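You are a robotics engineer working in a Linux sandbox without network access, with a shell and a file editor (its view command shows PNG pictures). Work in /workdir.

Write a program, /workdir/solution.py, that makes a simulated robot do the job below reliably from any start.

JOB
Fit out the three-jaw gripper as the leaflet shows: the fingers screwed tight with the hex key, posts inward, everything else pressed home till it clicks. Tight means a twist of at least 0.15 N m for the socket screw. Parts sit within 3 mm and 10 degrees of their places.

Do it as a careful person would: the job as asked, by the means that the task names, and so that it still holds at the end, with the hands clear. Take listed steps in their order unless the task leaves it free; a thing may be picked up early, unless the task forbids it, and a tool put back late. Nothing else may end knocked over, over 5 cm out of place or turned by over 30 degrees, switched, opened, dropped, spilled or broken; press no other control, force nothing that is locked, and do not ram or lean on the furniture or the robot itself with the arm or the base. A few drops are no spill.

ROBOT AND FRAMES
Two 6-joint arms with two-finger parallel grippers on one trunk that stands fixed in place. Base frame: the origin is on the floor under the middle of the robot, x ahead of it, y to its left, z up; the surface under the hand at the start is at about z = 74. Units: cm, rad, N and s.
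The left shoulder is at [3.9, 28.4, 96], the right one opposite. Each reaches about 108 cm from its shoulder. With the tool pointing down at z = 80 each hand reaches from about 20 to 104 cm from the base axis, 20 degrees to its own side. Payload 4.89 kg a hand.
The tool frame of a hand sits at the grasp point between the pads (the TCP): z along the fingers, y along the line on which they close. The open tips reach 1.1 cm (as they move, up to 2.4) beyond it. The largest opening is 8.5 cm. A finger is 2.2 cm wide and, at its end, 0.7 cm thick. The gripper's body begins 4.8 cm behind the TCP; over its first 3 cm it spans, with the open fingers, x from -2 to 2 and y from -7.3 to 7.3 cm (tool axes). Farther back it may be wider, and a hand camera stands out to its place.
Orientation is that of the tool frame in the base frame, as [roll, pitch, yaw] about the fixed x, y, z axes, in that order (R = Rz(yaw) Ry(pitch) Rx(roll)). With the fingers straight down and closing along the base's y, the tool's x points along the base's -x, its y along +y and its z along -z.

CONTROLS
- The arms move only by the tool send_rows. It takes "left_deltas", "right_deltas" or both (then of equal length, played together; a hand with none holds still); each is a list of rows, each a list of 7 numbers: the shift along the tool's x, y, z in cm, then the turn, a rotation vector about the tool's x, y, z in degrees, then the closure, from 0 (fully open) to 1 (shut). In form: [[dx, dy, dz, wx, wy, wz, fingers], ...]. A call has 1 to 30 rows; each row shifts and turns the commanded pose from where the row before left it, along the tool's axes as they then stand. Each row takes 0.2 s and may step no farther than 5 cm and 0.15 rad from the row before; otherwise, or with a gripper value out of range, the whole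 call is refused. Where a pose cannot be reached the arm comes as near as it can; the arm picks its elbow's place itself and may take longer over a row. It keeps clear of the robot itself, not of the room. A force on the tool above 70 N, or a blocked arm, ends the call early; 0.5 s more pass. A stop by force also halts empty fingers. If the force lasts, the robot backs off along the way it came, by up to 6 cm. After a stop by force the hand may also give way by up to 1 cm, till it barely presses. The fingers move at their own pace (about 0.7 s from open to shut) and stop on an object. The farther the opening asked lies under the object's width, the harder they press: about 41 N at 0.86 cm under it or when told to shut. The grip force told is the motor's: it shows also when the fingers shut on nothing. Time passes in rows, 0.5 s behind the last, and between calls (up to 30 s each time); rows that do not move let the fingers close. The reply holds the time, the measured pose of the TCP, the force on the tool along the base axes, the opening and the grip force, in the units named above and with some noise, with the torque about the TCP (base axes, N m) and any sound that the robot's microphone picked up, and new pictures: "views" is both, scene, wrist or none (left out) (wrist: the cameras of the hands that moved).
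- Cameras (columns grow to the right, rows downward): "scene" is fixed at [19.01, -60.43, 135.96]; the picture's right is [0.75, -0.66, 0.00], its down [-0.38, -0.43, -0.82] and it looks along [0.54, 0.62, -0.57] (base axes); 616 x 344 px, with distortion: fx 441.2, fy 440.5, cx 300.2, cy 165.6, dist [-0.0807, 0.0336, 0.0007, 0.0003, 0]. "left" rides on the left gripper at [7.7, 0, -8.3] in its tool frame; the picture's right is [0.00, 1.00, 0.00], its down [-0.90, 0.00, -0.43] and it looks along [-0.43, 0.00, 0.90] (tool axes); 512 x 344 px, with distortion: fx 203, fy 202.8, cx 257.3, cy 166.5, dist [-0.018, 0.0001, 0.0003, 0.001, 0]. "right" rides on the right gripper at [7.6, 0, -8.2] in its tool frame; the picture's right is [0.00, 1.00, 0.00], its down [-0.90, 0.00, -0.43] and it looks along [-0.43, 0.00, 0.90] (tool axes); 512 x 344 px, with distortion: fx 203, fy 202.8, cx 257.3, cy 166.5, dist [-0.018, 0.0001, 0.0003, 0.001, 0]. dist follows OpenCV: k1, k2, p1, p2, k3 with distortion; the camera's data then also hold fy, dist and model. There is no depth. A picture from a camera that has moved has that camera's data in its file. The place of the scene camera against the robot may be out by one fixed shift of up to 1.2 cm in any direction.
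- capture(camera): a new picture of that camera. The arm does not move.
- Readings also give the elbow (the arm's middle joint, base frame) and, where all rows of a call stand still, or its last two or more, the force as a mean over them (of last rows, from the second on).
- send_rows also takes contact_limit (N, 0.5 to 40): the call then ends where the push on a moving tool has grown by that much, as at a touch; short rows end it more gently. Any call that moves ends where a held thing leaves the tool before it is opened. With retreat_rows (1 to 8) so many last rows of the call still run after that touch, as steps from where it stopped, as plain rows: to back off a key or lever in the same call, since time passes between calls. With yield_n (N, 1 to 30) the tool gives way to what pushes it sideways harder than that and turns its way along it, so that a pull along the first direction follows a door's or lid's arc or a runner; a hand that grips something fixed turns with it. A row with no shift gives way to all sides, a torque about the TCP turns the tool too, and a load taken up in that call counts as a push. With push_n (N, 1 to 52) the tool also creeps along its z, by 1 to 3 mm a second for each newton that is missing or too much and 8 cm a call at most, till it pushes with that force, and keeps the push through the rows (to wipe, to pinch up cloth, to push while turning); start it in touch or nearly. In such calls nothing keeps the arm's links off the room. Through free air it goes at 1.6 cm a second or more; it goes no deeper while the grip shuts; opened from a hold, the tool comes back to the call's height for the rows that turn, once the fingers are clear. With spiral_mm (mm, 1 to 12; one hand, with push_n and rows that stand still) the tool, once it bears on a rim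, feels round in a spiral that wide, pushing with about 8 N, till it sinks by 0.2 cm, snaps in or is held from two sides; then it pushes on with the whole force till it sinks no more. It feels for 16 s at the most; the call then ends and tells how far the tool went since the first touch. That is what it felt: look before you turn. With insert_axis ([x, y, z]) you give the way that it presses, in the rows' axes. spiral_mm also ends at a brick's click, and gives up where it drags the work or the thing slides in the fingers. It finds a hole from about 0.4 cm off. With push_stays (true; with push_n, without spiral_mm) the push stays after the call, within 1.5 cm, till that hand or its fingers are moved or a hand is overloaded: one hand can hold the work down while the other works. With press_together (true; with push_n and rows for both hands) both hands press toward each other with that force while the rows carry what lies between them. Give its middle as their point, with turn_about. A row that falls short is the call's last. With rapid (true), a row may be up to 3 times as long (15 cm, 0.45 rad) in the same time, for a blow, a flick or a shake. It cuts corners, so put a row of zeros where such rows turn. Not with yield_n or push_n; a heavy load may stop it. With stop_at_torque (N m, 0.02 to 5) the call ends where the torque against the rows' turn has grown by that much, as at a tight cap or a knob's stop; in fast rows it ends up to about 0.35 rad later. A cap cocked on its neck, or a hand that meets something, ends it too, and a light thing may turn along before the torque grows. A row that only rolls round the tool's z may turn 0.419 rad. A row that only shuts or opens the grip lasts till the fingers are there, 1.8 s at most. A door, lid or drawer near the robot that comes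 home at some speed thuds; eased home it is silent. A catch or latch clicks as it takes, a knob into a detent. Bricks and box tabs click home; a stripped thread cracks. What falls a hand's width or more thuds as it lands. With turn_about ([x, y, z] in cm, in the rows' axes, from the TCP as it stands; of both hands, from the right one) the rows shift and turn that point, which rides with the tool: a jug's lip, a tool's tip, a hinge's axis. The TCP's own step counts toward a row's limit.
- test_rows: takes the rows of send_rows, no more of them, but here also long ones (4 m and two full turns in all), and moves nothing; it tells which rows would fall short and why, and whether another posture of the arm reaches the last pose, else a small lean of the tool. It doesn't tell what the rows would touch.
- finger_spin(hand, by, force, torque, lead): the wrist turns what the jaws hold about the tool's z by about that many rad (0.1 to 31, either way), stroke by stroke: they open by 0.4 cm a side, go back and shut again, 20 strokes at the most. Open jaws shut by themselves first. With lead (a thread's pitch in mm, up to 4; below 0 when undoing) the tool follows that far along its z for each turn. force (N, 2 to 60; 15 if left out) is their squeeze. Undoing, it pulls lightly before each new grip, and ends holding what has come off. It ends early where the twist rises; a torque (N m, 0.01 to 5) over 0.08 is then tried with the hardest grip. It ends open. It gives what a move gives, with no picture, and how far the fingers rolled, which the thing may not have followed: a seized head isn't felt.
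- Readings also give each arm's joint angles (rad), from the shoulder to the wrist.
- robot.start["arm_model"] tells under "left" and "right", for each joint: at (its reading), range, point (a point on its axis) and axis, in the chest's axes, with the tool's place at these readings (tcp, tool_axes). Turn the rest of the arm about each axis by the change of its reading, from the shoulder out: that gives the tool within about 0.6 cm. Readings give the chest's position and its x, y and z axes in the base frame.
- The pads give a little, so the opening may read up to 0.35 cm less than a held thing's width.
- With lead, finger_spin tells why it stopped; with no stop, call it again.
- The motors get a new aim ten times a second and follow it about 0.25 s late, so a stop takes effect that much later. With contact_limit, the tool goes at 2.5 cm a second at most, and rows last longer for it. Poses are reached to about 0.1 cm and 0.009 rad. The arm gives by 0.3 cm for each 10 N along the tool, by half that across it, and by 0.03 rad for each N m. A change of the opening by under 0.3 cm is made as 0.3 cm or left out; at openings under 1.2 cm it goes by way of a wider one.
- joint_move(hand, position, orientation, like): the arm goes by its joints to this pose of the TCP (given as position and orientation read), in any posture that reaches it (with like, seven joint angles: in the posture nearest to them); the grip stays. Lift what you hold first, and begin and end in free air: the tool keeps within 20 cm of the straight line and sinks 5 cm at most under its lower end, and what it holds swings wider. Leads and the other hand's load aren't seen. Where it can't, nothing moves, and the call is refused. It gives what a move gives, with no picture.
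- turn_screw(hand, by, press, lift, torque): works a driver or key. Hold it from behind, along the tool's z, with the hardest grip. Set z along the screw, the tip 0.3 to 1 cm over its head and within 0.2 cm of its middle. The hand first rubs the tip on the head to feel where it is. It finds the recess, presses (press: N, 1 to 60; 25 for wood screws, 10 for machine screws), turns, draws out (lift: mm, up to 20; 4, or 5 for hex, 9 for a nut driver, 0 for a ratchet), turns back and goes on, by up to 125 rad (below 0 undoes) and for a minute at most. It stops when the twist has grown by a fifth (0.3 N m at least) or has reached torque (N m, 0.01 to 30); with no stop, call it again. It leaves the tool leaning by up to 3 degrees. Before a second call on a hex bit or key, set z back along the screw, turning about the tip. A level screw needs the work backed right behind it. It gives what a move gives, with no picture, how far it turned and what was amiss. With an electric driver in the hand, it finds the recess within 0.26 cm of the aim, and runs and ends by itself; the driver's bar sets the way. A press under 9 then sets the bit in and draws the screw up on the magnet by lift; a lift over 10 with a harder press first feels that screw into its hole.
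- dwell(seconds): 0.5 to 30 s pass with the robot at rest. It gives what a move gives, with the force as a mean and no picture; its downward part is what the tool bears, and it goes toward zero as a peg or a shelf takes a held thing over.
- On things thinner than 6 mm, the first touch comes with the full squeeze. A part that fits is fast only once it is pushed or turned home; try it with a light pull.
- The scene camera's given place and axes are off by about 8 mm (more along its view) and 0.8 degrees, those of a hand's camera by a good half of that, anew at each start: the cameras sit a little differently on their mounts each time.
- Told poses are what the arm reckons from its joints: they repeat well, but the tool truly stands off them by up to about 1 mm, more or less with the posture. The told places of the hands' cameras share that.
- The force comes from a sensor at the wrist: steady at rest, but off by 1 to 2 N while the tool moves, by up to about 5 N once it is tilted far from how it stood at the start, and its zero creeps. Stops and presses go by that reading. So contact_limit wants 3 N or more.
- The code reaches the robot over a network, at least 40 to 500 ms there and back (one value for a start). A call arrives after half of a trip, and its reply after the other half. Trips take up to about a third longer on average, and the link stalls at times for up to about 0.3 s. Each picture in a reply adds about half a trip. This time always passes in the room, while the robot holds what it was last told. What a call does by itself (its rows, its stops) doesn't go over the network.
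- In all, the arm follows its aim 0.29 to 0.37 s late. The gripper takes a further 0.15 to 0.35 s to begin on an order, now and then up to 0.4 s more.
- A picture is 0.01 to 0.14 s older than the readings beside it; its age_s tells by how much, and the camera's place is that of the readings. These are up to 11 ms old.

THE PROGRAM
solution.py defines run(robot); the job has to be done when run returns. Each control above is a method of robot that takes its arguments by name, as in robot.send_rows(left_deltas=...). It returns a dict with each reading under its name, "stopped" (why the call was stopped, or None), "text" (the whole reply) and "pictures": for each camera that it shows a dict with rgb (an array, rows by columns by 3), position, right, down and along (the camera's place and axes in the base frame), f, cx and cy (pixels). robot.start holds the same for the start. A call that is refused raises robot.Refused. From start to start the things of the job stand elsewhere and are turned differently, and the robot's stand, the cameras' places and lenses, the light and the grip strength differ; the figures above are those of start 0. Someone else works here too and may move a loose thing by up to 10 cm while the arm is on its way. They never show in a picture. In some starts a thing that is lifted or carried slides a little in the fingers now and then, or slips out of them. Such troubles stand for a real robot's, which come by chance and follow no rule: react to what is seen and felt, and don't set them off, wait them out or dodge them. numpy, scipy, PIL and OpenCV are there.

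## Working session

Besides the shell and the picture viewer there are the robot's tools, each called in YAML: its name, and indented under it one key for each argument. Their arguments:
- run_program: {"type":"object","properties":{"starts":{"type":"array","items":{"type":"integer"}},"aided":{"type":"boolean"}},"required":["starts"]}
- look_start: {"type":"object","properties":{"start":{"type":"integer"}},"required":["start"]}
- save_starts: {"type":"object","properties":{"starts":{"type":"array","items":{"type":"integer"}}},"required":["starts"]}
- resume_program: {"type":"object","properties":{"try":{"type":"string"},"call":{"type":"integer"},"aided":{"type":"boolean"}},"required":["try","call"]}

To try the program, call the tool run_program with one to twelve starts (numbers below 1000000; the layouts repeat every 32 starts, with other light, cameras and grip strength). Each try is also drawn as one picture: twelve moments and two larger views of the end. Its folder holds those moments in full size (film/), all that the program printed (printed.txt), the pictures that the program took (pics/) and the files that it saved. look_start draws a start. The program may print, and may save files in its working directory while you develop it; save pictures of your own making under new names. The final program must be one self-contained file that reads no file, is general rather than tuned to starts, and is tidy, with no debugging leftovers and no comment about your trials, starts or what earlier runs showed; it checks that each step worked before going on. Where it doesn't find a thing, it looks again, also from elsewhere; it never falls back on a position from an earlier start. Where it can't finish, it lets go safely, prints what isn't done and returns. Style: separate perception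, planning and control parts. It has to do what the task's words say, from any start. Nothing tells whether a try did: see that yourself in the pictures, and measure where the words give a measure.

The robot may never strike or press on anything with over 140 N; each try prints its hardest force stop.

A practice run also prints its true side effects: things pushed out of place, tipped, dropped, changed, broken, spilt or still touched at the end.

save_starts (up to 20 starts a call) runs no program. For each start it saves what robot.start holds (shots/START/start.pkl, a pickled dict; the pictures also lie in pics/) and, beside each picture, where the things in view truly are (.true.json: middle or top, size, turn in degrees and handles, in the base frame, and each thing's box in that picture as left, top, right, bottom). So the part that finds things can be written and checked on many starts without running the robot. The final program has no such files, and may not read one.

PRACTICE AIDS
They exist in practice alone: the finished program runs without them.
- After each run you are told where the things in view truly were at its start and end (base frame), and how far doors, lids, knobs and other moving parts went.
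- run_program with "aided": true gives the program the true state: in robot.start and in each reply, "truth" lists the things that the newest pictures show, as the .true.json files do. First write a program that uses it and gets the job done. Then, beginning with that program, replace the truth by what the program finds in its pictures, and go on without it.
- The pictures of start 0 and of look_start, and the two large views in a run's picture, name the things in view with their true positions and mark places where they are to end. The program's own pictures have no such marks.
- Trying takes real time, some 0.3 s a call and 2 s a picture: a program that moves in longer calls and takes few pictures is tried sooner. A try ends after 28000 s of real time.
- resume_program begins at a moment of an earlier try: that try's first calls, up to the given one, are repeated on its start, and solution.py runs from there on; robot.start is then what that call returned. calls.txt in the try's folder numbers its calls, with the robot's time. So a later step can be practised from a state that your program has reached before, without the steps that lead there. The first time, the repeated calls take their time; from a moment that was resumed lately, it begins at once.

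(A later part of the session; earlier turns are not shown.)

run_program:
  starts: [247,248,249,251,252,253,254,255,258,265,267,272]

```text
start 247: the program ran to its end; ended at 1462 s after 568 calls; force stops 0; side effects: none; picture: runs/043_start247/film.png
truly, at the start (base frame, cm): gripper finger middle [72.0, -36.0, 76.3], turned -69.0 degrees; gripper finger middle [71.4, -24.7, 76.3], turned -141.0 degrees; gripper finger middle [51.2, -20.7, 76.3], turned 134.0 degrees; brass pusher middle [66.7, 17.1, 75.2], turned -178.0 degrees; blue air coupling middle [37.4, 13.4, 74.8], turned 21.0 degrees; red air coupling middle [51.4, 34.7, 74.8], turned -134.0 degrees; dowel pin middle [55.9, 34.0, 74.5], turned 121.0 degrees; dowel pin middle [66.6, 11.1, 74.5], turned -75.0 degrees; dowel pin middle [42.8, 4.6, 74.5], turned 100.0 degrees; socket screw middle [68.4, 27.2, 74.5], turned 174.0 degrees; socket screw middle [62.1, 36.1, 74.5], turned 154.0 degrees; socket screw middle [35.0, 26.9, 74.5], turned -109.0 degrees; orange finger pad middle [48.4, 16.4, 74.9], turned -143.0 degrees; orange finger pad middle [58.6, -16.0, 74.9], turned -82.0 degrees; orange finger pad middle [63.4, -9.8, 74.9], turned -163.0 degrees; tee-handle hex key middle [56.7, -29.8, 79.5], turned 17.0 degrees
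truly, at the end (base frame, cm): gripper finger middle [62.0, 2.0, 83.7], turned -1.0 degrees; gripper finger middle [55.3, 6.0, 83.7], turned 120.0 degrees; gripper finger middle [55.3, -1.9, 83.7], turned -120.0 degrees; brass pusher middle [57.5, 2.0, 81.9], turned 120.0 degrees; blue air coupling middle [49.6, 4.4, 78.6], turned 80.0 degrees; red air coupling middle [49.6, -0.4, 78.6], turned 123.0 degrees; dowel pin middle [55.3, -1.9, 81.3], turned 127.0 degrees; dowel pin middle [55.2, 5.9, 81.4], turned -70.0 degrees; dowel pin middle [62.0, 2.0, 81.3], turned 152.0 degrees; socket screw middle [63.6, 2.0, 81.9], turned 85.0 degrees; socket screw middle [54.5, -3.3, 81.9], turned 120.0 degrees; socket screw middle [54.5, 7.3, 81.9], turned 169.0 degrees; orange finger pad middle [60.4, 2.0, 85.6], turned -156.0 degrees; orange finger pad middle [56.1, 4.6, 85.6], turned -60.0 degrees; orange finger pad middle [56.1, -0.5, 85.6], turned -152.0 degrees; tee-handle hex key middle [56.8, -29.8, 79.5], turned 17.0 degrees
The gripper is fitted out.

start 248: the program ran to its end; ended at 1731 s after 702 calls; force stops 0; side effects: none; picture: runs/043_start248/film.png
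truly, at the start (base frame, cm): gripper finger middle [79.9, -16.0, 76.3], turned -127.0 degrees; gripper finger middle [62.0, -17.9, 76.3], turned -66.0 degrees; gripper finger middle [55.7, -12.7, 76.3], turned 57.0 degrees; brass pusher middle [62.0, 35.8, 75.2], turned 90.0 degrees; blue air coupling middle [52.6, -4.8, 74.8], turned 22.0 degrees; red air coupling middle [81.3, 14.0, 74.8], turned -102.0 degrees; dowel pin middle [83.1, 5.0, 74.5], turned -128.0 degrees; dowel pin middle [66.7, 8.8, 74.5], turned -4.0 degrees; dowel pin middle [51.2, 7.8, 74.5], turned 50.0 degrees; socket screw middle [76.1, 32.4, 74.5], turned 157.0 degrees; socket screw middle [77.9, 28.7, 74.5], turned 70.0 degrees; socket screw middle [50.2, 16.1, 74.5], turned -91.0 degrees; orange finger pad middle [68.3, -14.0, 74.9], turned 157.0 degrees; orange finger pad middle [57.4, 1.9, 74.9], turned -153.0 degrees; orange finger pad middle [58.4, -5.7, 74.9], turned -100.0 degrees; coupling holder middle [63.0, 20.8, 74.6], turned -90.0 degrees
truly, at the end (base frame, cm): gripper finger middle [77.0, -3.0, 83.7], turned 0.0 degrees; gripper finger middle [70.3, 0.9, 83.7], turned 120.0 degrees; gripper finger middle [70.3, -6.9, 83.7], turned -120.0 degrees; brass pusher middle [72.5, -3.0, 81.9], turned 105.0 degrees; blue air coupling middle [64.6, -0.6, 78.6], turned -118.0 degrees; red air coupling middle [64.6, -5.4, 78.6], turned 93.0 degrees; socket screw middle [69.5, -8.3, 81.9], turned 110.0 degrees; socket screw middle [69.5, 2.3, 81.9], turned 31.0 degrees; socket screw middle [78.6, -3.0, 81.9], turned 71.0 degrees; orange finger pad middle [75.4, -3.0, 85.6], turned 131.0 degrees; orange finger pad middle [71.1, -0.4, 85.6], turned -149.0 degrees; orange finger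 pad middle [71.1, -5.5, 85.6], turned -90.0 degrees; coupling holder middle [63.0, 20.8, 74.6], turned -90.0 degrees; screw holder middle [74.0, 18.5, 74.8], turned -90.0 degrees; tee-handle hex key middle [66.2, -29.0, 79.5], turned -30.0 degrees; key holder middle [66.1, -28.9, 76.2], turned -121.0 degrees
Trouble: a move was stopped (stopped in row 7 (left hand): the held thing left the tool; the commanded pose is now the measured one)
The gripper is fitted out.

start 249: the program ran to its end; ended at 1499 s after 589 calls; force stops 0; side effects: none; picture: runs/043_start249/film.png
truly, at the start (base frame, cm): gripper finger middle [36.9, 6.0, 76.3], turned 141.0 degrees; gripper finger middle [61.6, -20.9, 76.3], turned -90.0 degrees; gripper finger middle [61.4, -27.5, 76.3], turned -24.0 degrees; brass pusher middle [36.2, 32.9, 75.2], turned -72.0 degrees; blue air coupling middle [32.0, 16.1, 74.8], turned -37.0 degrees; red air coupling middle [53.0, 29.3, 74.8], turned 109.0 degrees; dowel pin middle [62.1, 32.8, 74.5], turned 172.0 degrees; dowel pin middle [63.0, 3.5, 74.5], turned 70.0 degrees; dowel pin middle [62.4, 8.5, 74.5], turned 139.0 degrees; socket screw middle [69.2, 22.7, 74.5], turned 43.0 degrees; socket screw middle [51.8, 7.4, 74.5], turned -58.0 degrees; socket screw middle [53.6, 34.9, 74.5], turned -10.0 degrees; orange finger pad middle [31.5, -29.1, 74.9], turned -103.0 degrees; orange finger pad middle [54.1, -41.4, 74.9], turned -48.0 degrees; orange finger pad middle [39.1, -27.9, 74.9], turned 35.0 degrees; tee-handle hex key middle [49.0, -25.4, 79.5], turned -3.0 degrees
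truly, at the end (base frame, cm): gripper finger middle [50.2, -6.9, 83.7], turned -120.0 degrees; gripper finger middle [57.0, -3.0, 83.7], turned 0.0 degrees; gripper finger middle [50.2, 0.9, 83.7], turned 120.0 degrees; brass pusher middle [52.5, -3.0, 81.9], turned 119.0 degrees; blue air coupling middle [44.6, -0.6, 78.6], turned 78.0 degrees; red air coupling middle [44.6, -5.4, 78.6], turned 127.0 degrees; dowel pin middle [50.2, -6.9, 81.3], turned -85.0 degrees; dowel pin middle [50.2, 0.9, 81.4], turned 120.0 degrees; socket screw middle [49.5, -8.3, 81.9], turned 136.0 degrees; socket screw middle [58.6, -3.0, 81.9], turned 76.0 degrees; socket screw middle [49.4, 2.3, 81.9], turned -163.0 degrees; orange finger pad middle [51.0, -5.5, 85.6], turned -63.0 degrees; orange finger pad middle [55.4, -3.0, 85.6], turned -12.0 degrees; orange finger pad middle [51.0, -0.5, 85.6], turned 60.0 degrees; tee-handle hex key middle [49.1, -25.5, 79.5], turned -4.0 degrees; gripper leaflet middle [78.5, -3.2, 87.3], turned -97.0 degrees
The gripper is fitted out.

start 251: the program ran to its end; ended at 1709 s after 654 calls; force stops 0; side effects: none; picture: runs/043_start251/film.png
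truly, at the start (base frame, cm): gripper finger middle [52.9, -21.1, 76.3], turned 13.0 degrees; gripper finger middle [62.2, -13.8, 76.3], turned -107.0 degrees; gripper finger middle [42.5, -18.5, 76.3], turned 80.0 degrees; brass pusher middle [31.7, -0.9, 75.2], turned 178.0 degrees; blue air coupling middle [30.7, 5.6, 74.8], turned -108.0 degrees; red air coupling middle [48.0, 31.2, 74.8], turned -58.0 degrees; dowel pin middle [57.3, 9.1, 74.5], turned 3.0 degrees; dowel pin middle [57.3, -11.6, 75.0], turned -66.0 degrees; dowel pin middle [37.8, 3.1, 74.5], turned -94.0 degrees; socket screw middle [64.0, 30.5, 74.5], turned 178.0 degrees; socket screw middle [32.1, 22.0, 74.5], turned 157.0 degrees; socket screw middle [60.0, 26.2, 74.5], turned 128.0 degrees; orange finger pad middle [44.8, 8.6, 74.9], turned 117.0 degrees; orange finger pad middle [62.8, -2.4, 74.9], turned 166.0 degrees; orange finger pad middle [61.6, 3.0, 74.9], turned -6.0 degrees; gripper leaflet middle [76.6, -2.5, 87.3], turned -86.0 degrees
truly, at the end (base frame, cm): gripper finger middle [50.2, -6.9, 83.7], turned -120.0 degrees; gripper finger middle [57.0, -2.9, 83.7], turned 0.0 degrees; gripper finger middle [50.3, 0.9, 83.7], turned 120.0 degrees; brass pusher middle [52.5, -3.0, 81.9], turned -175.0 degrees; blue air coupling middle [44.6, -0.6, 78.6], turned 104.0 degrees; red air coupling middle [44.6, -5.4, 78.6], turned 121.0 degrees; dowel pin middle [57.0, -3.0, 81.3], turned 120.0 degrees; dowel pin middle [50.3, 0.9, 81.3], turned -22.0 degrees; dowel pin middle [50.2, -6.9, 81.4], turned 5.0 degrees; socket screw middle [49.5, -8.3, 81.9], turned 136.0 degrees; socket screw middle [49.4, 2.3, 81.9], turned -177.0 degrees; socket screw middle [58.6, -3.0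, 81.9], turned 106.0 degrees; orange finger pad middle [55.4, -2.9, 85.6], turned 120.0 degrees; orange finger pad middle [51.0, -5.5, 85.6], turned -162.0 degrees; orange finger pad middle [51.1, -0.5, 85.6], turned 95.0 degrees; gripper leaflet middle [76.6, -2.5, 87.3], turned -86.0 degrees
Trouble: the fingers did not close on the pusher
The gripper is fitted out.

start 252: the program ran to its end; ended at 1096 s after 258 calls; force stops 0; side effects: none; picture: runs/043_start252/film.png
truly, at the start (base frame, cm): gripper finger middle [56.8, 8.4, 76.3], turned 179.0 degrees; gripper finger middle [45.2, -16.5, 76.3], turned -1.0 degrees; gripper finger middle [35.3, -15.3, 76.3], turned -48.0 degrees; brass pusher middle [49.3, 7.1, 75.2], turned -47.0 degrees; blue air coupling middle [32.0, 8.5, 74.8], turned -92.0 degrees; red air coupling middle [53.5, 28.7, 74.8], turned -165.0 degrees; dowel pin middle [40.1, 10.5, 74.5], turned 123.0 degrees; dowel pin middle [60.1, 31.2, 74.5], turned -52.0 degrees; dowel pin middle [44.7, 36.0, 74.5], turned 23.0 degrees; socket screw middle [36.8, 30.2, 74.5], turned -134.0 degrees; socket screw middle [57.8, -7.8, 74.5], turned 138.0 degrees; socket screw middle [24.6, 16.0, 74.5], turned 172.0 degrees; orange finger pad middle [33.7, -1.2, 74.9], turned 164.0 degrees; orange finger pad middle [31.3, -7.6, 74.9], turned 169.0 degrees; orange finger pad middle [49.6, -21.4, 74.9], turned -144.0 degrees; stores carton middle [79.2, 44.0, 78.9], turned -88.0 degrees
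truly, at the end (base frame, cm): gripper finger middle [56.8, 8.4, 76.3], turned 179.0 degrees; gripper finger middle [45.2, -16.5, 76.3], turned -1.0 degrees; gripper finger middle [35.3, -15.3, 76.3], turned -48.0 degrees; brass pusher middle [49.1, 4.0, 76.5], turned -120.0 degrees; blue air coupling middle [39.6, -0.6, 78.6], turned 92.0 degrees; red air coupling middle [39.6, -5.4, 78.6], turned 123.0 degrees; dowel pin middle [40.1, 10.5, 74.5], turned 123.0 degrees; dowel pin middle [60.1, 31.2, 74.5], turned -52.0 degrees; dowel pin middle [44.7, 36.0, 74.5], turned 23.0 degrees; socket screw middle [36.8, 30.2, 74.5], turned -134.0 degrees; socket screw middle [57.8, -7.8, 74.5], turned 138.0 degrees; socket screw middle [24.6, 16.0, 74.5], turned 172.0 degrees; orange finger pad middle [33.7, -1.2, 74.9], turned 164.0 degrees; orange finger pad middle [31.3, -7.6, 74.9], turned 169.0 degrees; orange finger pad middle [49.6, -21.4, 74.9], turned -144.0 degrees; tee-handle hex key middle [53.8, -33.6, 79.5], turned 11.0 degrees
Trouble: a move was stopped (stopped in row 3 (left hand): the held thing left the tool; the commanded pose is now the measured one)
Trouble: the pusher is not where it was seen
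Trouble: the pusher is not where it was seen
Trouble: the pusher is not where it was seen
Trouble: the pusher is not where it was seen
Trouble: the pusher is not where it was seen
Trouble: the pusher is not where it was seen
Trouble: the pusher is not where it was seen
Trouble: the pusher is not where it was seen
Trouble: the pusher is not where it was seen
Trouble: the pusher is not where it was seen
Trouble: the pusher is not where it was seen
Trouble: the pusher is not where it was seen
Trouble: the pusher is not where it was seen
Trouble: the pusher is not where it was seen
Trouble: the pusher is not where it was seen
Trouble: the pusher is not where it was seen
Trouble: the pusher is not where it was seen
Not done: mount pusher 1, mount pin 1, mount pin 2, mount pin 3, mount finger 1, mount finger 2, mount finger 3, mount screw 1, mount screw 2, mount screw 3, tighten screw 1, tighten screw 2, tighten screw 3, put the key back, check screw 1, check screw 2, check screw 3, mount pad 1, mount pad 2, mount pad 3, draw the hands back

start 253: the program ran to its end; ended at 2237 s after 850 calls; force stops 0; side effects: none; picture: runs/043_start253/film.png
truly, at the start (base frame, cm): gripper finger middle [48.8, -32.4, 76.3], turned 50.0 degrees; gripper finger middle [34.4, -30.3, 76.3], turned -166.0 degrees; gripper finger middle [50.5, -9.5, 76.3], turned -11.0 degrees; brass pusher middle [25.7, -5.5, 75.2], turned -138.0 degrees; blue air coupling middle [55.7, 13.6, 74.8], turned -72.0 degrees; red air coupling middle [41.6, 30.3, 74.8], turned -63.0 degrees; dowel pin middle [40.8, 17.4, 74.5], turned -166.0 degrees; dowel pin middle [40.8, -9.9, 74.5], turned -58.0 degrees; dowel pin middle [29.3, 14.9, 74.5], turned 165.0 degrees;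 socket screw middle [49.8, 9.5, 75.3], turned 159.0 degrees; socket screw middle [26.7, 7.7, 74.5], turned -153.0 degrees; socket screw middle [42.4, 37.4, 74.5], turned 42.0 degrees; orange finger pad middle [34.7, 12.1, 74.9], turned -31.0 degrees; orange finger pad middle [34.5, -10.7, 74.9], turned -28.0 degrees; orange finger pad middle [32.3, -4.7, 74.9], turned 82.0 degrees; tee-handle hex key middle [40.7, -22.1, 79.5], turned -9.0 degrees
truly, at the end (base frame, cm): gripper finger middle [45.3, 5.9, 83.7], turned 120.0 degrees; gripper finger middle [45.3, -2.0, 83.7], turned -120.0 degrees; gripper finger middle [52.0, 2.0, 83.7], turned -2.0 degrees; brass pusher middle [47.5, 2.0, 81.9], turned -121.0 degrees; blue air coupling middle [39.6, 4.4, 78.6], turned 75.0 degrees; red air coupling middle [39.6, -0.4, 78.6], turned 130.0 degrees; dowel pin middle [45.3, 5.9, 81.3], turned 28.0 degrees; dowel pin middle [45.3, -1.9, 81.4], turned -151.0 degrees; dowel pin middle [52.0, 2.0, 81.4], turned 144.0 degrees; socket screw middle [44.5, 7.3, 81.9], turned 143.0 degrees; socket screw middle [44.5, -3.3, 81.9], turned 167.0 degrees; socket screw middle [53.6, 2.0, 81.9], turned 88.0 degrees; orange finger pad middle [46.1, 4.5, 85.6], turned -25.0 degrees; orange finger pad middle [50.4, 2.1, 85.6], turned -23.0 degrees; orange finger pad middle [46.1, -0.6, 85.6], turned 91.0 degrees; tee-handle hex key middle [40.7, -22.2, 79.5], turned -9.0 degrees
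Trouble: a move was stopped (stopped in row 11 (right hand): the held thing left the tool; the commanded pose is now the measured one)
Trouble: a move was stopped (stopped in row 2 (left hand): the held thing left the tool; the commanded pose is now the measured one)
Trouble: the screw slipped from the fingers
The gripper is fitted out.

start 254: the program ran to its end; ended at 1406 s after 565 calls; force stops 0; side effects: none; picture: runs/043_start254/film.png
truly, at the start (base frame, cm): gripper finger middle [52.6, -17.2, 76.3], turned 137.0 degrees; gripper finger middle [56.5, -28.3, 76.3], turned 29.0 degrees; gripper finger middle [32.5, -35.4, 76.3], turned 7.0 degrees; brass pusher middle [43.3, -20.2, 75.2], turned -101.0 degrees; blue air coupling middle [36.1, 19.1, 74.8], turned -122.0 degrees; red air coupling middle [62.7, 10.5, 74.8], turned 136.0 degrees; dowel pin middle [61.2, -2.9, 74.5], turned 144.0 degrees; dowel pin middle [63.7, 4.5, 74.5], turned 173.0 degrees; socket screw middle [60.8, 29.2, 74.5], turned 66.0 degrees; socket screw middle [43.7, 10.3, 74.5], turned 127.0 degrees; socket screw middle [35.6, 13.4, 74.5], turned -159.0 degrees; orange finger pad middle [29.9, -17.0, 74.9], turned -160.0 degrees; orange finger pad middle [52.4, 7.9, 74.9], turned -51.0 degrees; orange finger pad middle [40.4, -26.6, 74.9], turned -17.0 degrees; tee-handle hex key middle [48.0, -28.4, 79.5], turned -18.0 degrees; screw holder middle [54.0, 18.5, 74.8], turned -90.0 degrees
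truly, at the end (base frame, cm): gripper finger middle [57.0, -3.0, 83.7], turned 0.0 degrees; gripper finger middle [50.2, 0.9, 83.7], turned 120.0 degrees; gripper finger middle [50.3, -6.9, 83.7], turned -120.0 degrees; brass pusher middle [52.5, -3.0, 81.9], turned -121.0 degrees; blue air coupling middle [44.6, -0.6, 78.6], turned 80.0 degrees; red air coupling middle [44.6, -5.4, 78.6], turned 124.0 degrees; dowel pin middle [50.3, -6.9, 81.3], turned 119.0 degrees; dowel pin middle [57.0, -3.0, 81.4], turned -127.0 degrees; dowel pin middle [50.3, 0.9, 81.3], turned 125.0 degrees; socket screw middle [49.5, -8.3, 81.9], turned 137.0 degrees; socket screw middle [58.6, -3.0, 81.9], turned 87.0 degrees; socket screw middle [49.5, 2.3, 81.9], turned -166.0 degrees; orange finger pad middle [51.0, -0.5, 85.6], turned -163.0 degrees; orange finger pad middle [55.4, -3.0, 85.6], turned -17.0 degrees; orange finger pad middle [51.1, -5.5, 85.6], turned 0.0 degrees; tee-handle hex key middle [48.4, -28.5, 79.5], turned -19.0 degrees
The gripper is fitted out.

start 255: the program ran to its end; ended at 1746 s after 668 calls; force stops 0; side effects: none; picture: runs/043_start255/film.png
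truly, at the start (base frame, cm): gripper finger middle [52.0, -18.6, 76.3], turned 143.0 degrees; gripper finger middle [61.7, -30.1, 76.3], turned 125.0 degrees; gripper finger middle [56.1, -40.1, 76.3], turned 133.0 degrees; brass pusher middle [64.6, 31.2, 75.2], turned -170.0 degrees; blue air coupling middle [38.0, -9.5, 74.8], turned -102.0 degrees; red air coupling middle [53.2, 35.1, 74.8], turned -50.0 degrees; dowel pin middle [47.3, 30.2, 74.5], turned 145.0 degrees; dowel pin middle [40.2, 9.9, 74.5], turned 80.0 degrees; dowel pin middle [37.3, 16.6, 74.5], turned 44.0 degrees; socket screw middle [61.7, 23.8, 74.5], turned -170.0 degrees; socket screw middle [57.6, 7.7, 74.5], turned -125.0 degrees; socket screw middle [42.0, 28.1, 74.5], turned -174.0 degrees; orange finger pad middle [57.3, -17.7, 74.9], turned 3.0 degrees; orange finger pad middle [33.7, -0.9, 74.9], turned -66.0 degrees; orange finger pad middle [46.6, -20.1, 74.9], turned -92.0 degrees; coupling holder middle [43.0, 20.8, 74.6], turned -90.0 degrees
truly, at the end (base frame, cm): gripper finger middle [50.3, -6.9, 83.7], turned -120.0 degrees; gripper finger middle [57.0, -3.0, 83.7], turned -1.0 degrees; gripper finger middle [50.3, 0.9, 83.7], turned 120.0 degrees; brass pusher middle [52.5, -3.0, 81.9], turned -76.0 degrees; blue air coupling middle [44.6, -0.6, 78.6], turned -117.0 degrees; red air coupling middle [44.6, -5.4, 78.6], turned 119.0 degrees; dowel pin middle [57.0, -3.0, 81.3], turned 122.0 degrees; dowel pin middle [50.3, 0.9, 81.3], turned -61.0 degrees; dowel pin middle [50.2, -6.9, 81.3], turned 117.0 degrees; socket screw middle [58.6, -3.0, 81.9], turned 107.0 degrees; socket screw middle [49.5, -8.3, 81.9], turned 137.0 degrees; socket screw middle [49.5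, 2.3, 81.9], turned 168.0 degrees; orange finger pad middle [51.1, -0.5, 85.6], turned 19.0 degrees; orange finger pad middle [51.1, -5.5, 85.6], turned -93.0 degrees; orange finger pad middle [55.4, -3.0, 85.6], turned -78.0 degrees; coupling holder middle [43.0, 20.8, 74.6], turned -90.0 degrees
Trouble: a move was stopped (stopped in row 16 (left hand): the held thing left the tool; the commanded pose is now the measured one)
Trouble: a move was stopped (stopped in row 10 (left hand): the held thing left the tool; the commanded pose is now the measured one)
Trouble: a move was stopped (stopped in row 16 (left hand): the held thing left the tool; the commanded pose is now the measured one)
The gripper is fitted out.

start 258: the program ran to its end; ended at 1435 s after 557 calls; force stops 0; side effects: none; picture: runs/043_start258/film.png
truly, at the start (base frame, cm): gripper finger middle [54.8, -10.6, 76.3], turned 149.0 degrees; gripper finger middle [38.9, -12.5, 76.3], turned 111.0 degrees; gripper finger middle [57.7, -21.4, 76.3], turned 106.0 degrees; brass pusher middle [35.3, 7.7, 75.2], turned 40.0 degrees; blue air coupling middle [49.3, 34.5, 74.8], turned 79.0 degrees; red air coupling middle [25.9, 20.1, 74.8], turned 13.0 degrees; dowel pin middle [29.3, 11.1, 74.5], turned 2.0 degrees; dowel pin middle [57.1, 39.7, 74.5], turned 67.0 degrees; dowel pin middle [56.9, -2.3, 74.5], turned 24.0 degrees; socket screw middle [51.7, 11.0, 74.5], turned 91.0 degrees; socket screw middle [57.9, 21.0, 74.5], turned 37.0 degrees; socket screw middle [25.4, 4.1, 74.5], turned 156.0 degrees; orange finger pad middle [52.7, -24.4, 74.9], turned 167.0 degrees; orange finger pad middle [48.9, -23.7, 74.9], turned 5.0 degrees; orange finger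 pad middle [46.1, -17.1, 74.9], turned 174.0 degrees; stores carton middle [78.9, 32.8, 77.9], turned -87.0 degrees
truly, at the end (base frame, cm): gripper finger middle [45.3, 5.9, 83.7], turned 120.0 degrees; gripper finger middle [52.0, 2.0, 83.7], turned 0.0 degrees; gripper finger middle [45.3, -1.9, 83.7], turned -120.0 degrees; brass pusher middle [47.5, 2.0, 81.9], turned -49.0 degrees; blue air coupling middle [39.6, 4.4, 78.6], turned 90.0 degrees; red air coupling middle [39.6, -0.4, 78.6], turned 135.0 degrees; dowel pin middle [45.3, -1.9, 81.3], turned 116.0 degrees; dowel pin middle [52.0, 2.0, 81.3], turned -152.0 degrees; socket screw middle [53.6, 2.0, 81.9], turned 12.0 degrees; socket screw middle [44.5, 7.3, 81.9], turned 167.0 degrees; socket screw middle [44.5, -3.3, 81.9], turned 125.0 degrees; orange finger pad middle [50.4, 2.0, 85.6], turned -177.0 degrees; orange finger pad middle [46.1, 4.5, 85.6], turned 30.0 degrees; orange finger pad middle [46.1, -0.5, 85.6], turned -169.0 degrees; stores carton middle [78.9, 32.8, 77.9], turned -87.0 degrees; screw holder middle [49.0, 23.5, 74.8], turned -90.0 degrees
Trouble: the fingers did not close on the pusher
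The gripper is fitted out.

start 265: the program ran to its end; ended at 1563 s after 575 calls; force stops 0; side effects: none; picture: runs/043_start265/film.png
truly, at the start (base frame, cm): gripper finger middle [46.8, -29.1, 76.3], turned -93.0 degrees; gripper finger middle [56.6, -38.2, 76.3], turned 24.0 degrees; gripper finger middle [43.6, -22.0, 76.3], turned 160.0 degrees; brass pusher middle [32.6, -13.8, 75.2], turned 133.0 degrees; blue air coupling middle [39.8, -15.0, 74.8], turned 33.0 degrees; red air coupling middle [56.0, 15.9, 74.8], turned -97.0 degrees; dowel pin middle [30.4, 10.8, 74.5], turned 92.0 degrees; dowel pin middle [57.5, 32.9, 74.5], turned -9.0 degrees; dowel pin middle [48.7, -14.1, 74.5], turned 94.0 degrees; socket screw middle [62.1, 27.1, 74.5], turned 123.0 degrees; socket screw middle [53.7, -16.5, 74.5], turned 110.0 degrees; socket screw middle [38.6, -9.8, 75.3], turned 59.0 degrees; orange finger pad middle [31.1, -19.0, 74.9], turned 161.0 degrees; orange finger pad middle [57.2, -10.6, 74.9], turned -104.0 degrees; orange finger pad middle [46.8, -15.8, 74.9], turned 13.0 degrees; tee-handle hex key middle [38.5, -37.7, 79.5], turned -4.0 degrees
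truly, at the end (base frame, cm): gripper finger middle [45.3, -6.9, 83.7], turned -120.0 degrees; gripper finger middle [52.1, -3.0, 83.7], turned 0.0 degrees; gripper finger middle [45.3, 0.9, 83.7], turned 119.0 degrees; brass pusher middle [47.5, -3.0, 81.9], turned 165.0 degrees; blue air coupling middle [39.6, -0.6, 78.6], turned -119.0 degrees; red air coupling middle [39.6, -5.4, 78.6], turned 117.0 degrees; dowel pin middle [52.0, -3.0, 81.4], turned 124.0 degrees; dowel pin middle [45.3, -6.9, 81.3], turned 84.0 degrees; socket screw middle [44.5, -8.3, 81.9], turned 112.0 degrees; socket screw middle [53.6, -3.0, 81.9], turned -104.0 degrees; socket screw middle [44.5, 2.3, 81.9], turned -131.0 degrees; orange finger pad middle [46.1, -5.5, 85.6], turned 178.0 degrees; orange finger pad middle [50.5, -3.0, 85.6], turned 134.0 degrees; orange finger pad middle [46.0, -0.5, 85.6], turned -6.0 degrees; tee-handle hex key middle [38.4, -37.7, 79.5], turned -4.0 degrees; key holder middle [38.5, -37.7, 76.2], turned -94.0 degrees
Trouble: a move was stopped (stopped in row 25 (right hand): the held thing left the tool; the commanded pose is now the measured one)
Trouble: a move was stopped (stopped in row 9 (right hand): the held thing left the tool; the commanded pose is now the measured one)
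The gripper is fitted out.

start 267: the program ran to its end; ended at 1693 s after 660 calls; force stops 0; side effects: none; picture: runs/043_start267/film.png
truly, at the start (base frame, cm): gripper finger middle [49.3, -15.8, 76.3], turned -126.0 degrees; gripper finger middle [41.4, -26.2, 76.3], turned -121.0 degrees; gripper finger middle [34.0, -26.6, 76.3], turned -154.0 degrees; brass pusher middle [47.9, 33.8, 75.2], turned -79.0 degrees; blue air coupling middle [33.5, -6.1, 74.8], turned 21.0 degrees; red air coupling middle [29.0, 9.2, 74.8], turned -110.0 degrees; dowel pin middle [36.6, 35.5, 74.5], turned -42.0 degrees; dowel pin middle [56.1, 13.6, 74.5], turned -23.0 degrees; dowel pin middle [37.3, -18.6, 74.5], turned 130.0 degrees; socket screw middle [60.8, -4.9, 74.5], turned 32.0 degrees; socket screw middle [38.3, 29.6, 74.5], turned 56.0 degrees; socket screw middle [25.7, -2.1, 74.5], turned -156.0 degrees; orange finger pad middle [55.5, -21.4, 74.9], turned 26.0 degrees; orange finger pad middle [59.9, 5.3, 74.9], turned 24.0 degrees; orange finger pad middle [26.4, -11.7, 74.9], turned -95.0 degrees; screw holder middle [49.0, 18.5, 74.8], turned -90.0 degrees
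truly, at the end (base frame, cm): gripper finger middle [52.0, -3.0, 83.7], turned 0.0 degrees; gripper finger middle [45.3, -6.9, 83.7], turned -120.0 degrees; gripper finger middle [45.3, 0.9, 83.7], turned 120.0 degrees; brass pusher middle [47.5, -3.0, 81.9], turned 120.0 degrees; blue air coupling middle [39.6, -0.6, 78.6], turned -137.0 degrees; red air coupling middle [39.6, -5.4, 78.6], turned 119.0 degrees; dowel pin middle [52.0, -3.0, 81.3], turned -18.0 degrees; dowel pin middle [45.2, -6.9, 81.4], turned -106.0 degrees; socket screw middle [44.5, -8.3, 81.9], turned -71.0 degrees; socket screw middle [44.5, 2.3, 81.9], turned -167.0 degrees; socket screw middle [53.6, -3.0, 81.9], turned -101.0 degrees; orange finger pad middle [46.1, -5.6, 85.6], turned 40.0 degrees; orange finger pad middle [46.1, -0.5, 85.6], turned 17.0 degrees; orange finger pad middle [50.4, -3.0, 85.6], turned -97.0 degrees; screw holder middle [49.0, 18.5, 74.8], turned -90.0 degrees; gripper leaflet middle [74.2, -3.1, 87.3], turned -86.0 degrees
Trouble: a move was stopped (stopped in row 3 (right hand): the held thing left the tool; the commanded pose is now the measured one)
The gripper is fitted out.

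start 272: the program ran to its end; ended at 1674 s after 593 calls; force stops 0; side effects: none; picture: runs/043_start272/film.png
truly, at the start (base frame, cm): gripper finger middle [32.1, -27.0, 76.3], turned 100.0 degrees; gripper finger middle [47.4, -14.7, 76.3], turned -87.0 degrees; gripper finger middle [54.2, -17.2, 76.3], turned -39.0 degrees; brass pusher middle [44.1, 17.9, 75.2], turned 142.0 degrees; blue air coupling middle [30.2, 2.3, 74.8], turned -85.0 degrees; red air coupling middle [46.6, 27.8, 74.8], turned 61.0 degrees; dowel pin middle [36.6, 27.9, 74.5], turned 51.0 degrees; dowel pin middle [37.0, 20.8, 74.5], turned 138.0 degrees; dowel pin middle [34.1, 15.0, 74.5], turned -13.0 degrees; socket screw middle [59.8, 37.1, 74.5], turned 142.0 degrees; socket screw middle [53.8, -11.3, 74.5], turned 6.0 degrees; socket screw middle [60.2, -0.5, 75.0], turned -37.0 degrees; orange finger pad middle [36.7, -5.3, 74.9], turned -61.0 degrees; orange finger pad middle [41.4, -12.6, 74.9], turned 137.0 degrees; orange finger pad middle [38.1, -26.1, 74.9], turned -120.0 degrees; tee-handle hex key middle [51.0, -30.9, 79.5], turned 26.0 degrees
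truly, at the end (base frame, cm): gripper finger middle [50.2, -1.9, 83.7], turned -119.0 degrees; gripper finger middle [50.3, 5.9, 83.7], turned 120.0 degrees; gripper finger middle [57.0, 2.0, 83.7], turned 0.0 degrees; brass pusher middle [52.5, 2.0, 81.9], turned 108.0 degrees; blue air coupling middle [44.6, 4.4, 78.6], turned 75.0 degrees; red air coupling middle [44.6, -0.4, 78.6], turned 120.0 degrees; dowel pin middle [50.3, -1.9, 81.3], turned 117.0 degrees; dowel pin middle [50.3, 5.9, 81.3], turned 119.0 degrees; dowel pin middle [57.0, 2.0, 81.3], turned 178.0 degrees; socket screw middle [49.5, -3.3, 81.9], turned 135.0 degrees; socket screw middle [58.6, 2.0, 81.9], turned -118.0 degrees; socket screw middle [49.5, 7.3, 81.9], turned -131.0 degrees; orange finger pad middle [55.4, 2.0, 85.6], turned -67.0 degrees; orange finger pad middle [51.1, 4.5, 85.6], turned 141.0 degrees; orange finger pad middle [51.0, -0.5, 85.6], turned -92.0 degrees; tee-handle hex key middle [51.0, -30.9, 79.5], turned 25.0 degrees
Trouble: the fingers did not close on the red coupling
The gripper is fitted out.
```

```bash
cd /workdir && ls && ls runs | tail -20 && ls runs/043_start252 && cat runs/043_start252/printed.txt | tail -60 && diff -rq src src_v9
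```

```text
allp.pkl
build.py
core.py
core_v1.py
crop.py
det.pkl
dev.py
dev_src
dump.py
e1.py
e2.py
e3.py
ed.py
edge.pkl
feas.txt
first.txt
first_old.txt
fp.txt
geo.py
hubs.pkl
later.txt
leaf.pkl
lg.py
lib0.py
lib1.py
lint.py
log.txt
mkstate.py
mkstate2.py
mos.py
o.png
o1.png
o1.txt
o2.png
o2.txt
pics
reachd.pkl
runs
shots
solution.py
sp.py
src
src_v1
src_v2
src_v3
src_v4
src_v5
src_v6
src_v7
src_v8
src_v9
start0
stats.py
summ.py
t1.py
t_240.py
t_27.py
t_27b.py
t_49.py
t_9.py
t_al.py
t_amb.py
t_c.py
t_cal.py
t_cal2.py
t_click.py
t_close.py
t_close2.py
t_col.py
t_crop.py
t_dbg.py
t_det.py
t_det2.py
t_dl.py
t_drop.py
t_edge.py
t_exp.py
t_falls.py
t_feas.py
t_feas2.py
t_fix.py
t_fp.py
t_gs.py
t_hard.py
t_hold.py
t_inv.py
t_inv2.py
t_key.py
t_keyreach.py
t_lay.py
t_map.py
t_mkdet.py
t_mos.py
t_ov.py
t_pad.py
t_pin.py
t_pin2.py
t_pin3.py
t_plan.py
t_reach.py
t_reach2.py
t_reach3.py
t_reach4.py
t_reach5.py
t_reach6.py
t_s.py
t_scr0.py
t_scr1.py
t_scr2.py
t_show.py
t_sq.py
t_st.py
t_tip.py
t_top.py
t_top2.py
t_top3.py
t_tr.py
t_why.py
t_x.py
tg.py
tri.py
up.py
v
042_start236
042_start237
042_start239
042_start240
042_start241
042_start243
042_start245
042_start246
043_start247
043_start248
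043_start249
043_start251
043_start252
043_start253
043_start254
043_start255
043_start258
043_start265
043_start267
043_start272
calls.txt
film
film.png
pics
printed.txt
solution.py
Trouble: a move was stopped (stopped in row 3 (left hand): the held thing left the tool; the commanded pose is now the measured one)
Trouble: the pusher is not where it was seen
Trouble: the pusher is not where it was seen
Trouble: the pusher is not where it was seen
Trouble: the pusher is not where it was seen
Trouble: the pusher is not where it was seen
Trouble: the pusher is not where it was seen
Trouble: the pusher is not where it was seen
Trouble: the pusher is not where it was seen
Trouble: the pusher is not where it was seen
Trouble: the pusher is not where it was seen
Trouble: the pusher is not where it was seen
Trouble: the pusher is not where it was seen
Trouble: the pusher is not where it was seen
Trouble: the pusher is not where it was seen
Trouble: the pusher is not where it was seen
Trouble: the pusher is not where it was seen
Trouble: the pusher is not where it was seen
Not done: mount pusher 1, mount pin 1, mount pin 2, mount pin 3, mount finger 1, mount finger 2, mount finger 3, mount screw 1, mount screw 2, mount screw 3, tighten screw 1, tighten screw 2, tighten screw 3, put the key back, check screw 1, check screw 2, check screw 3, mount pad 1, mount pad 2, mount pad 3, draw the hands back
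```

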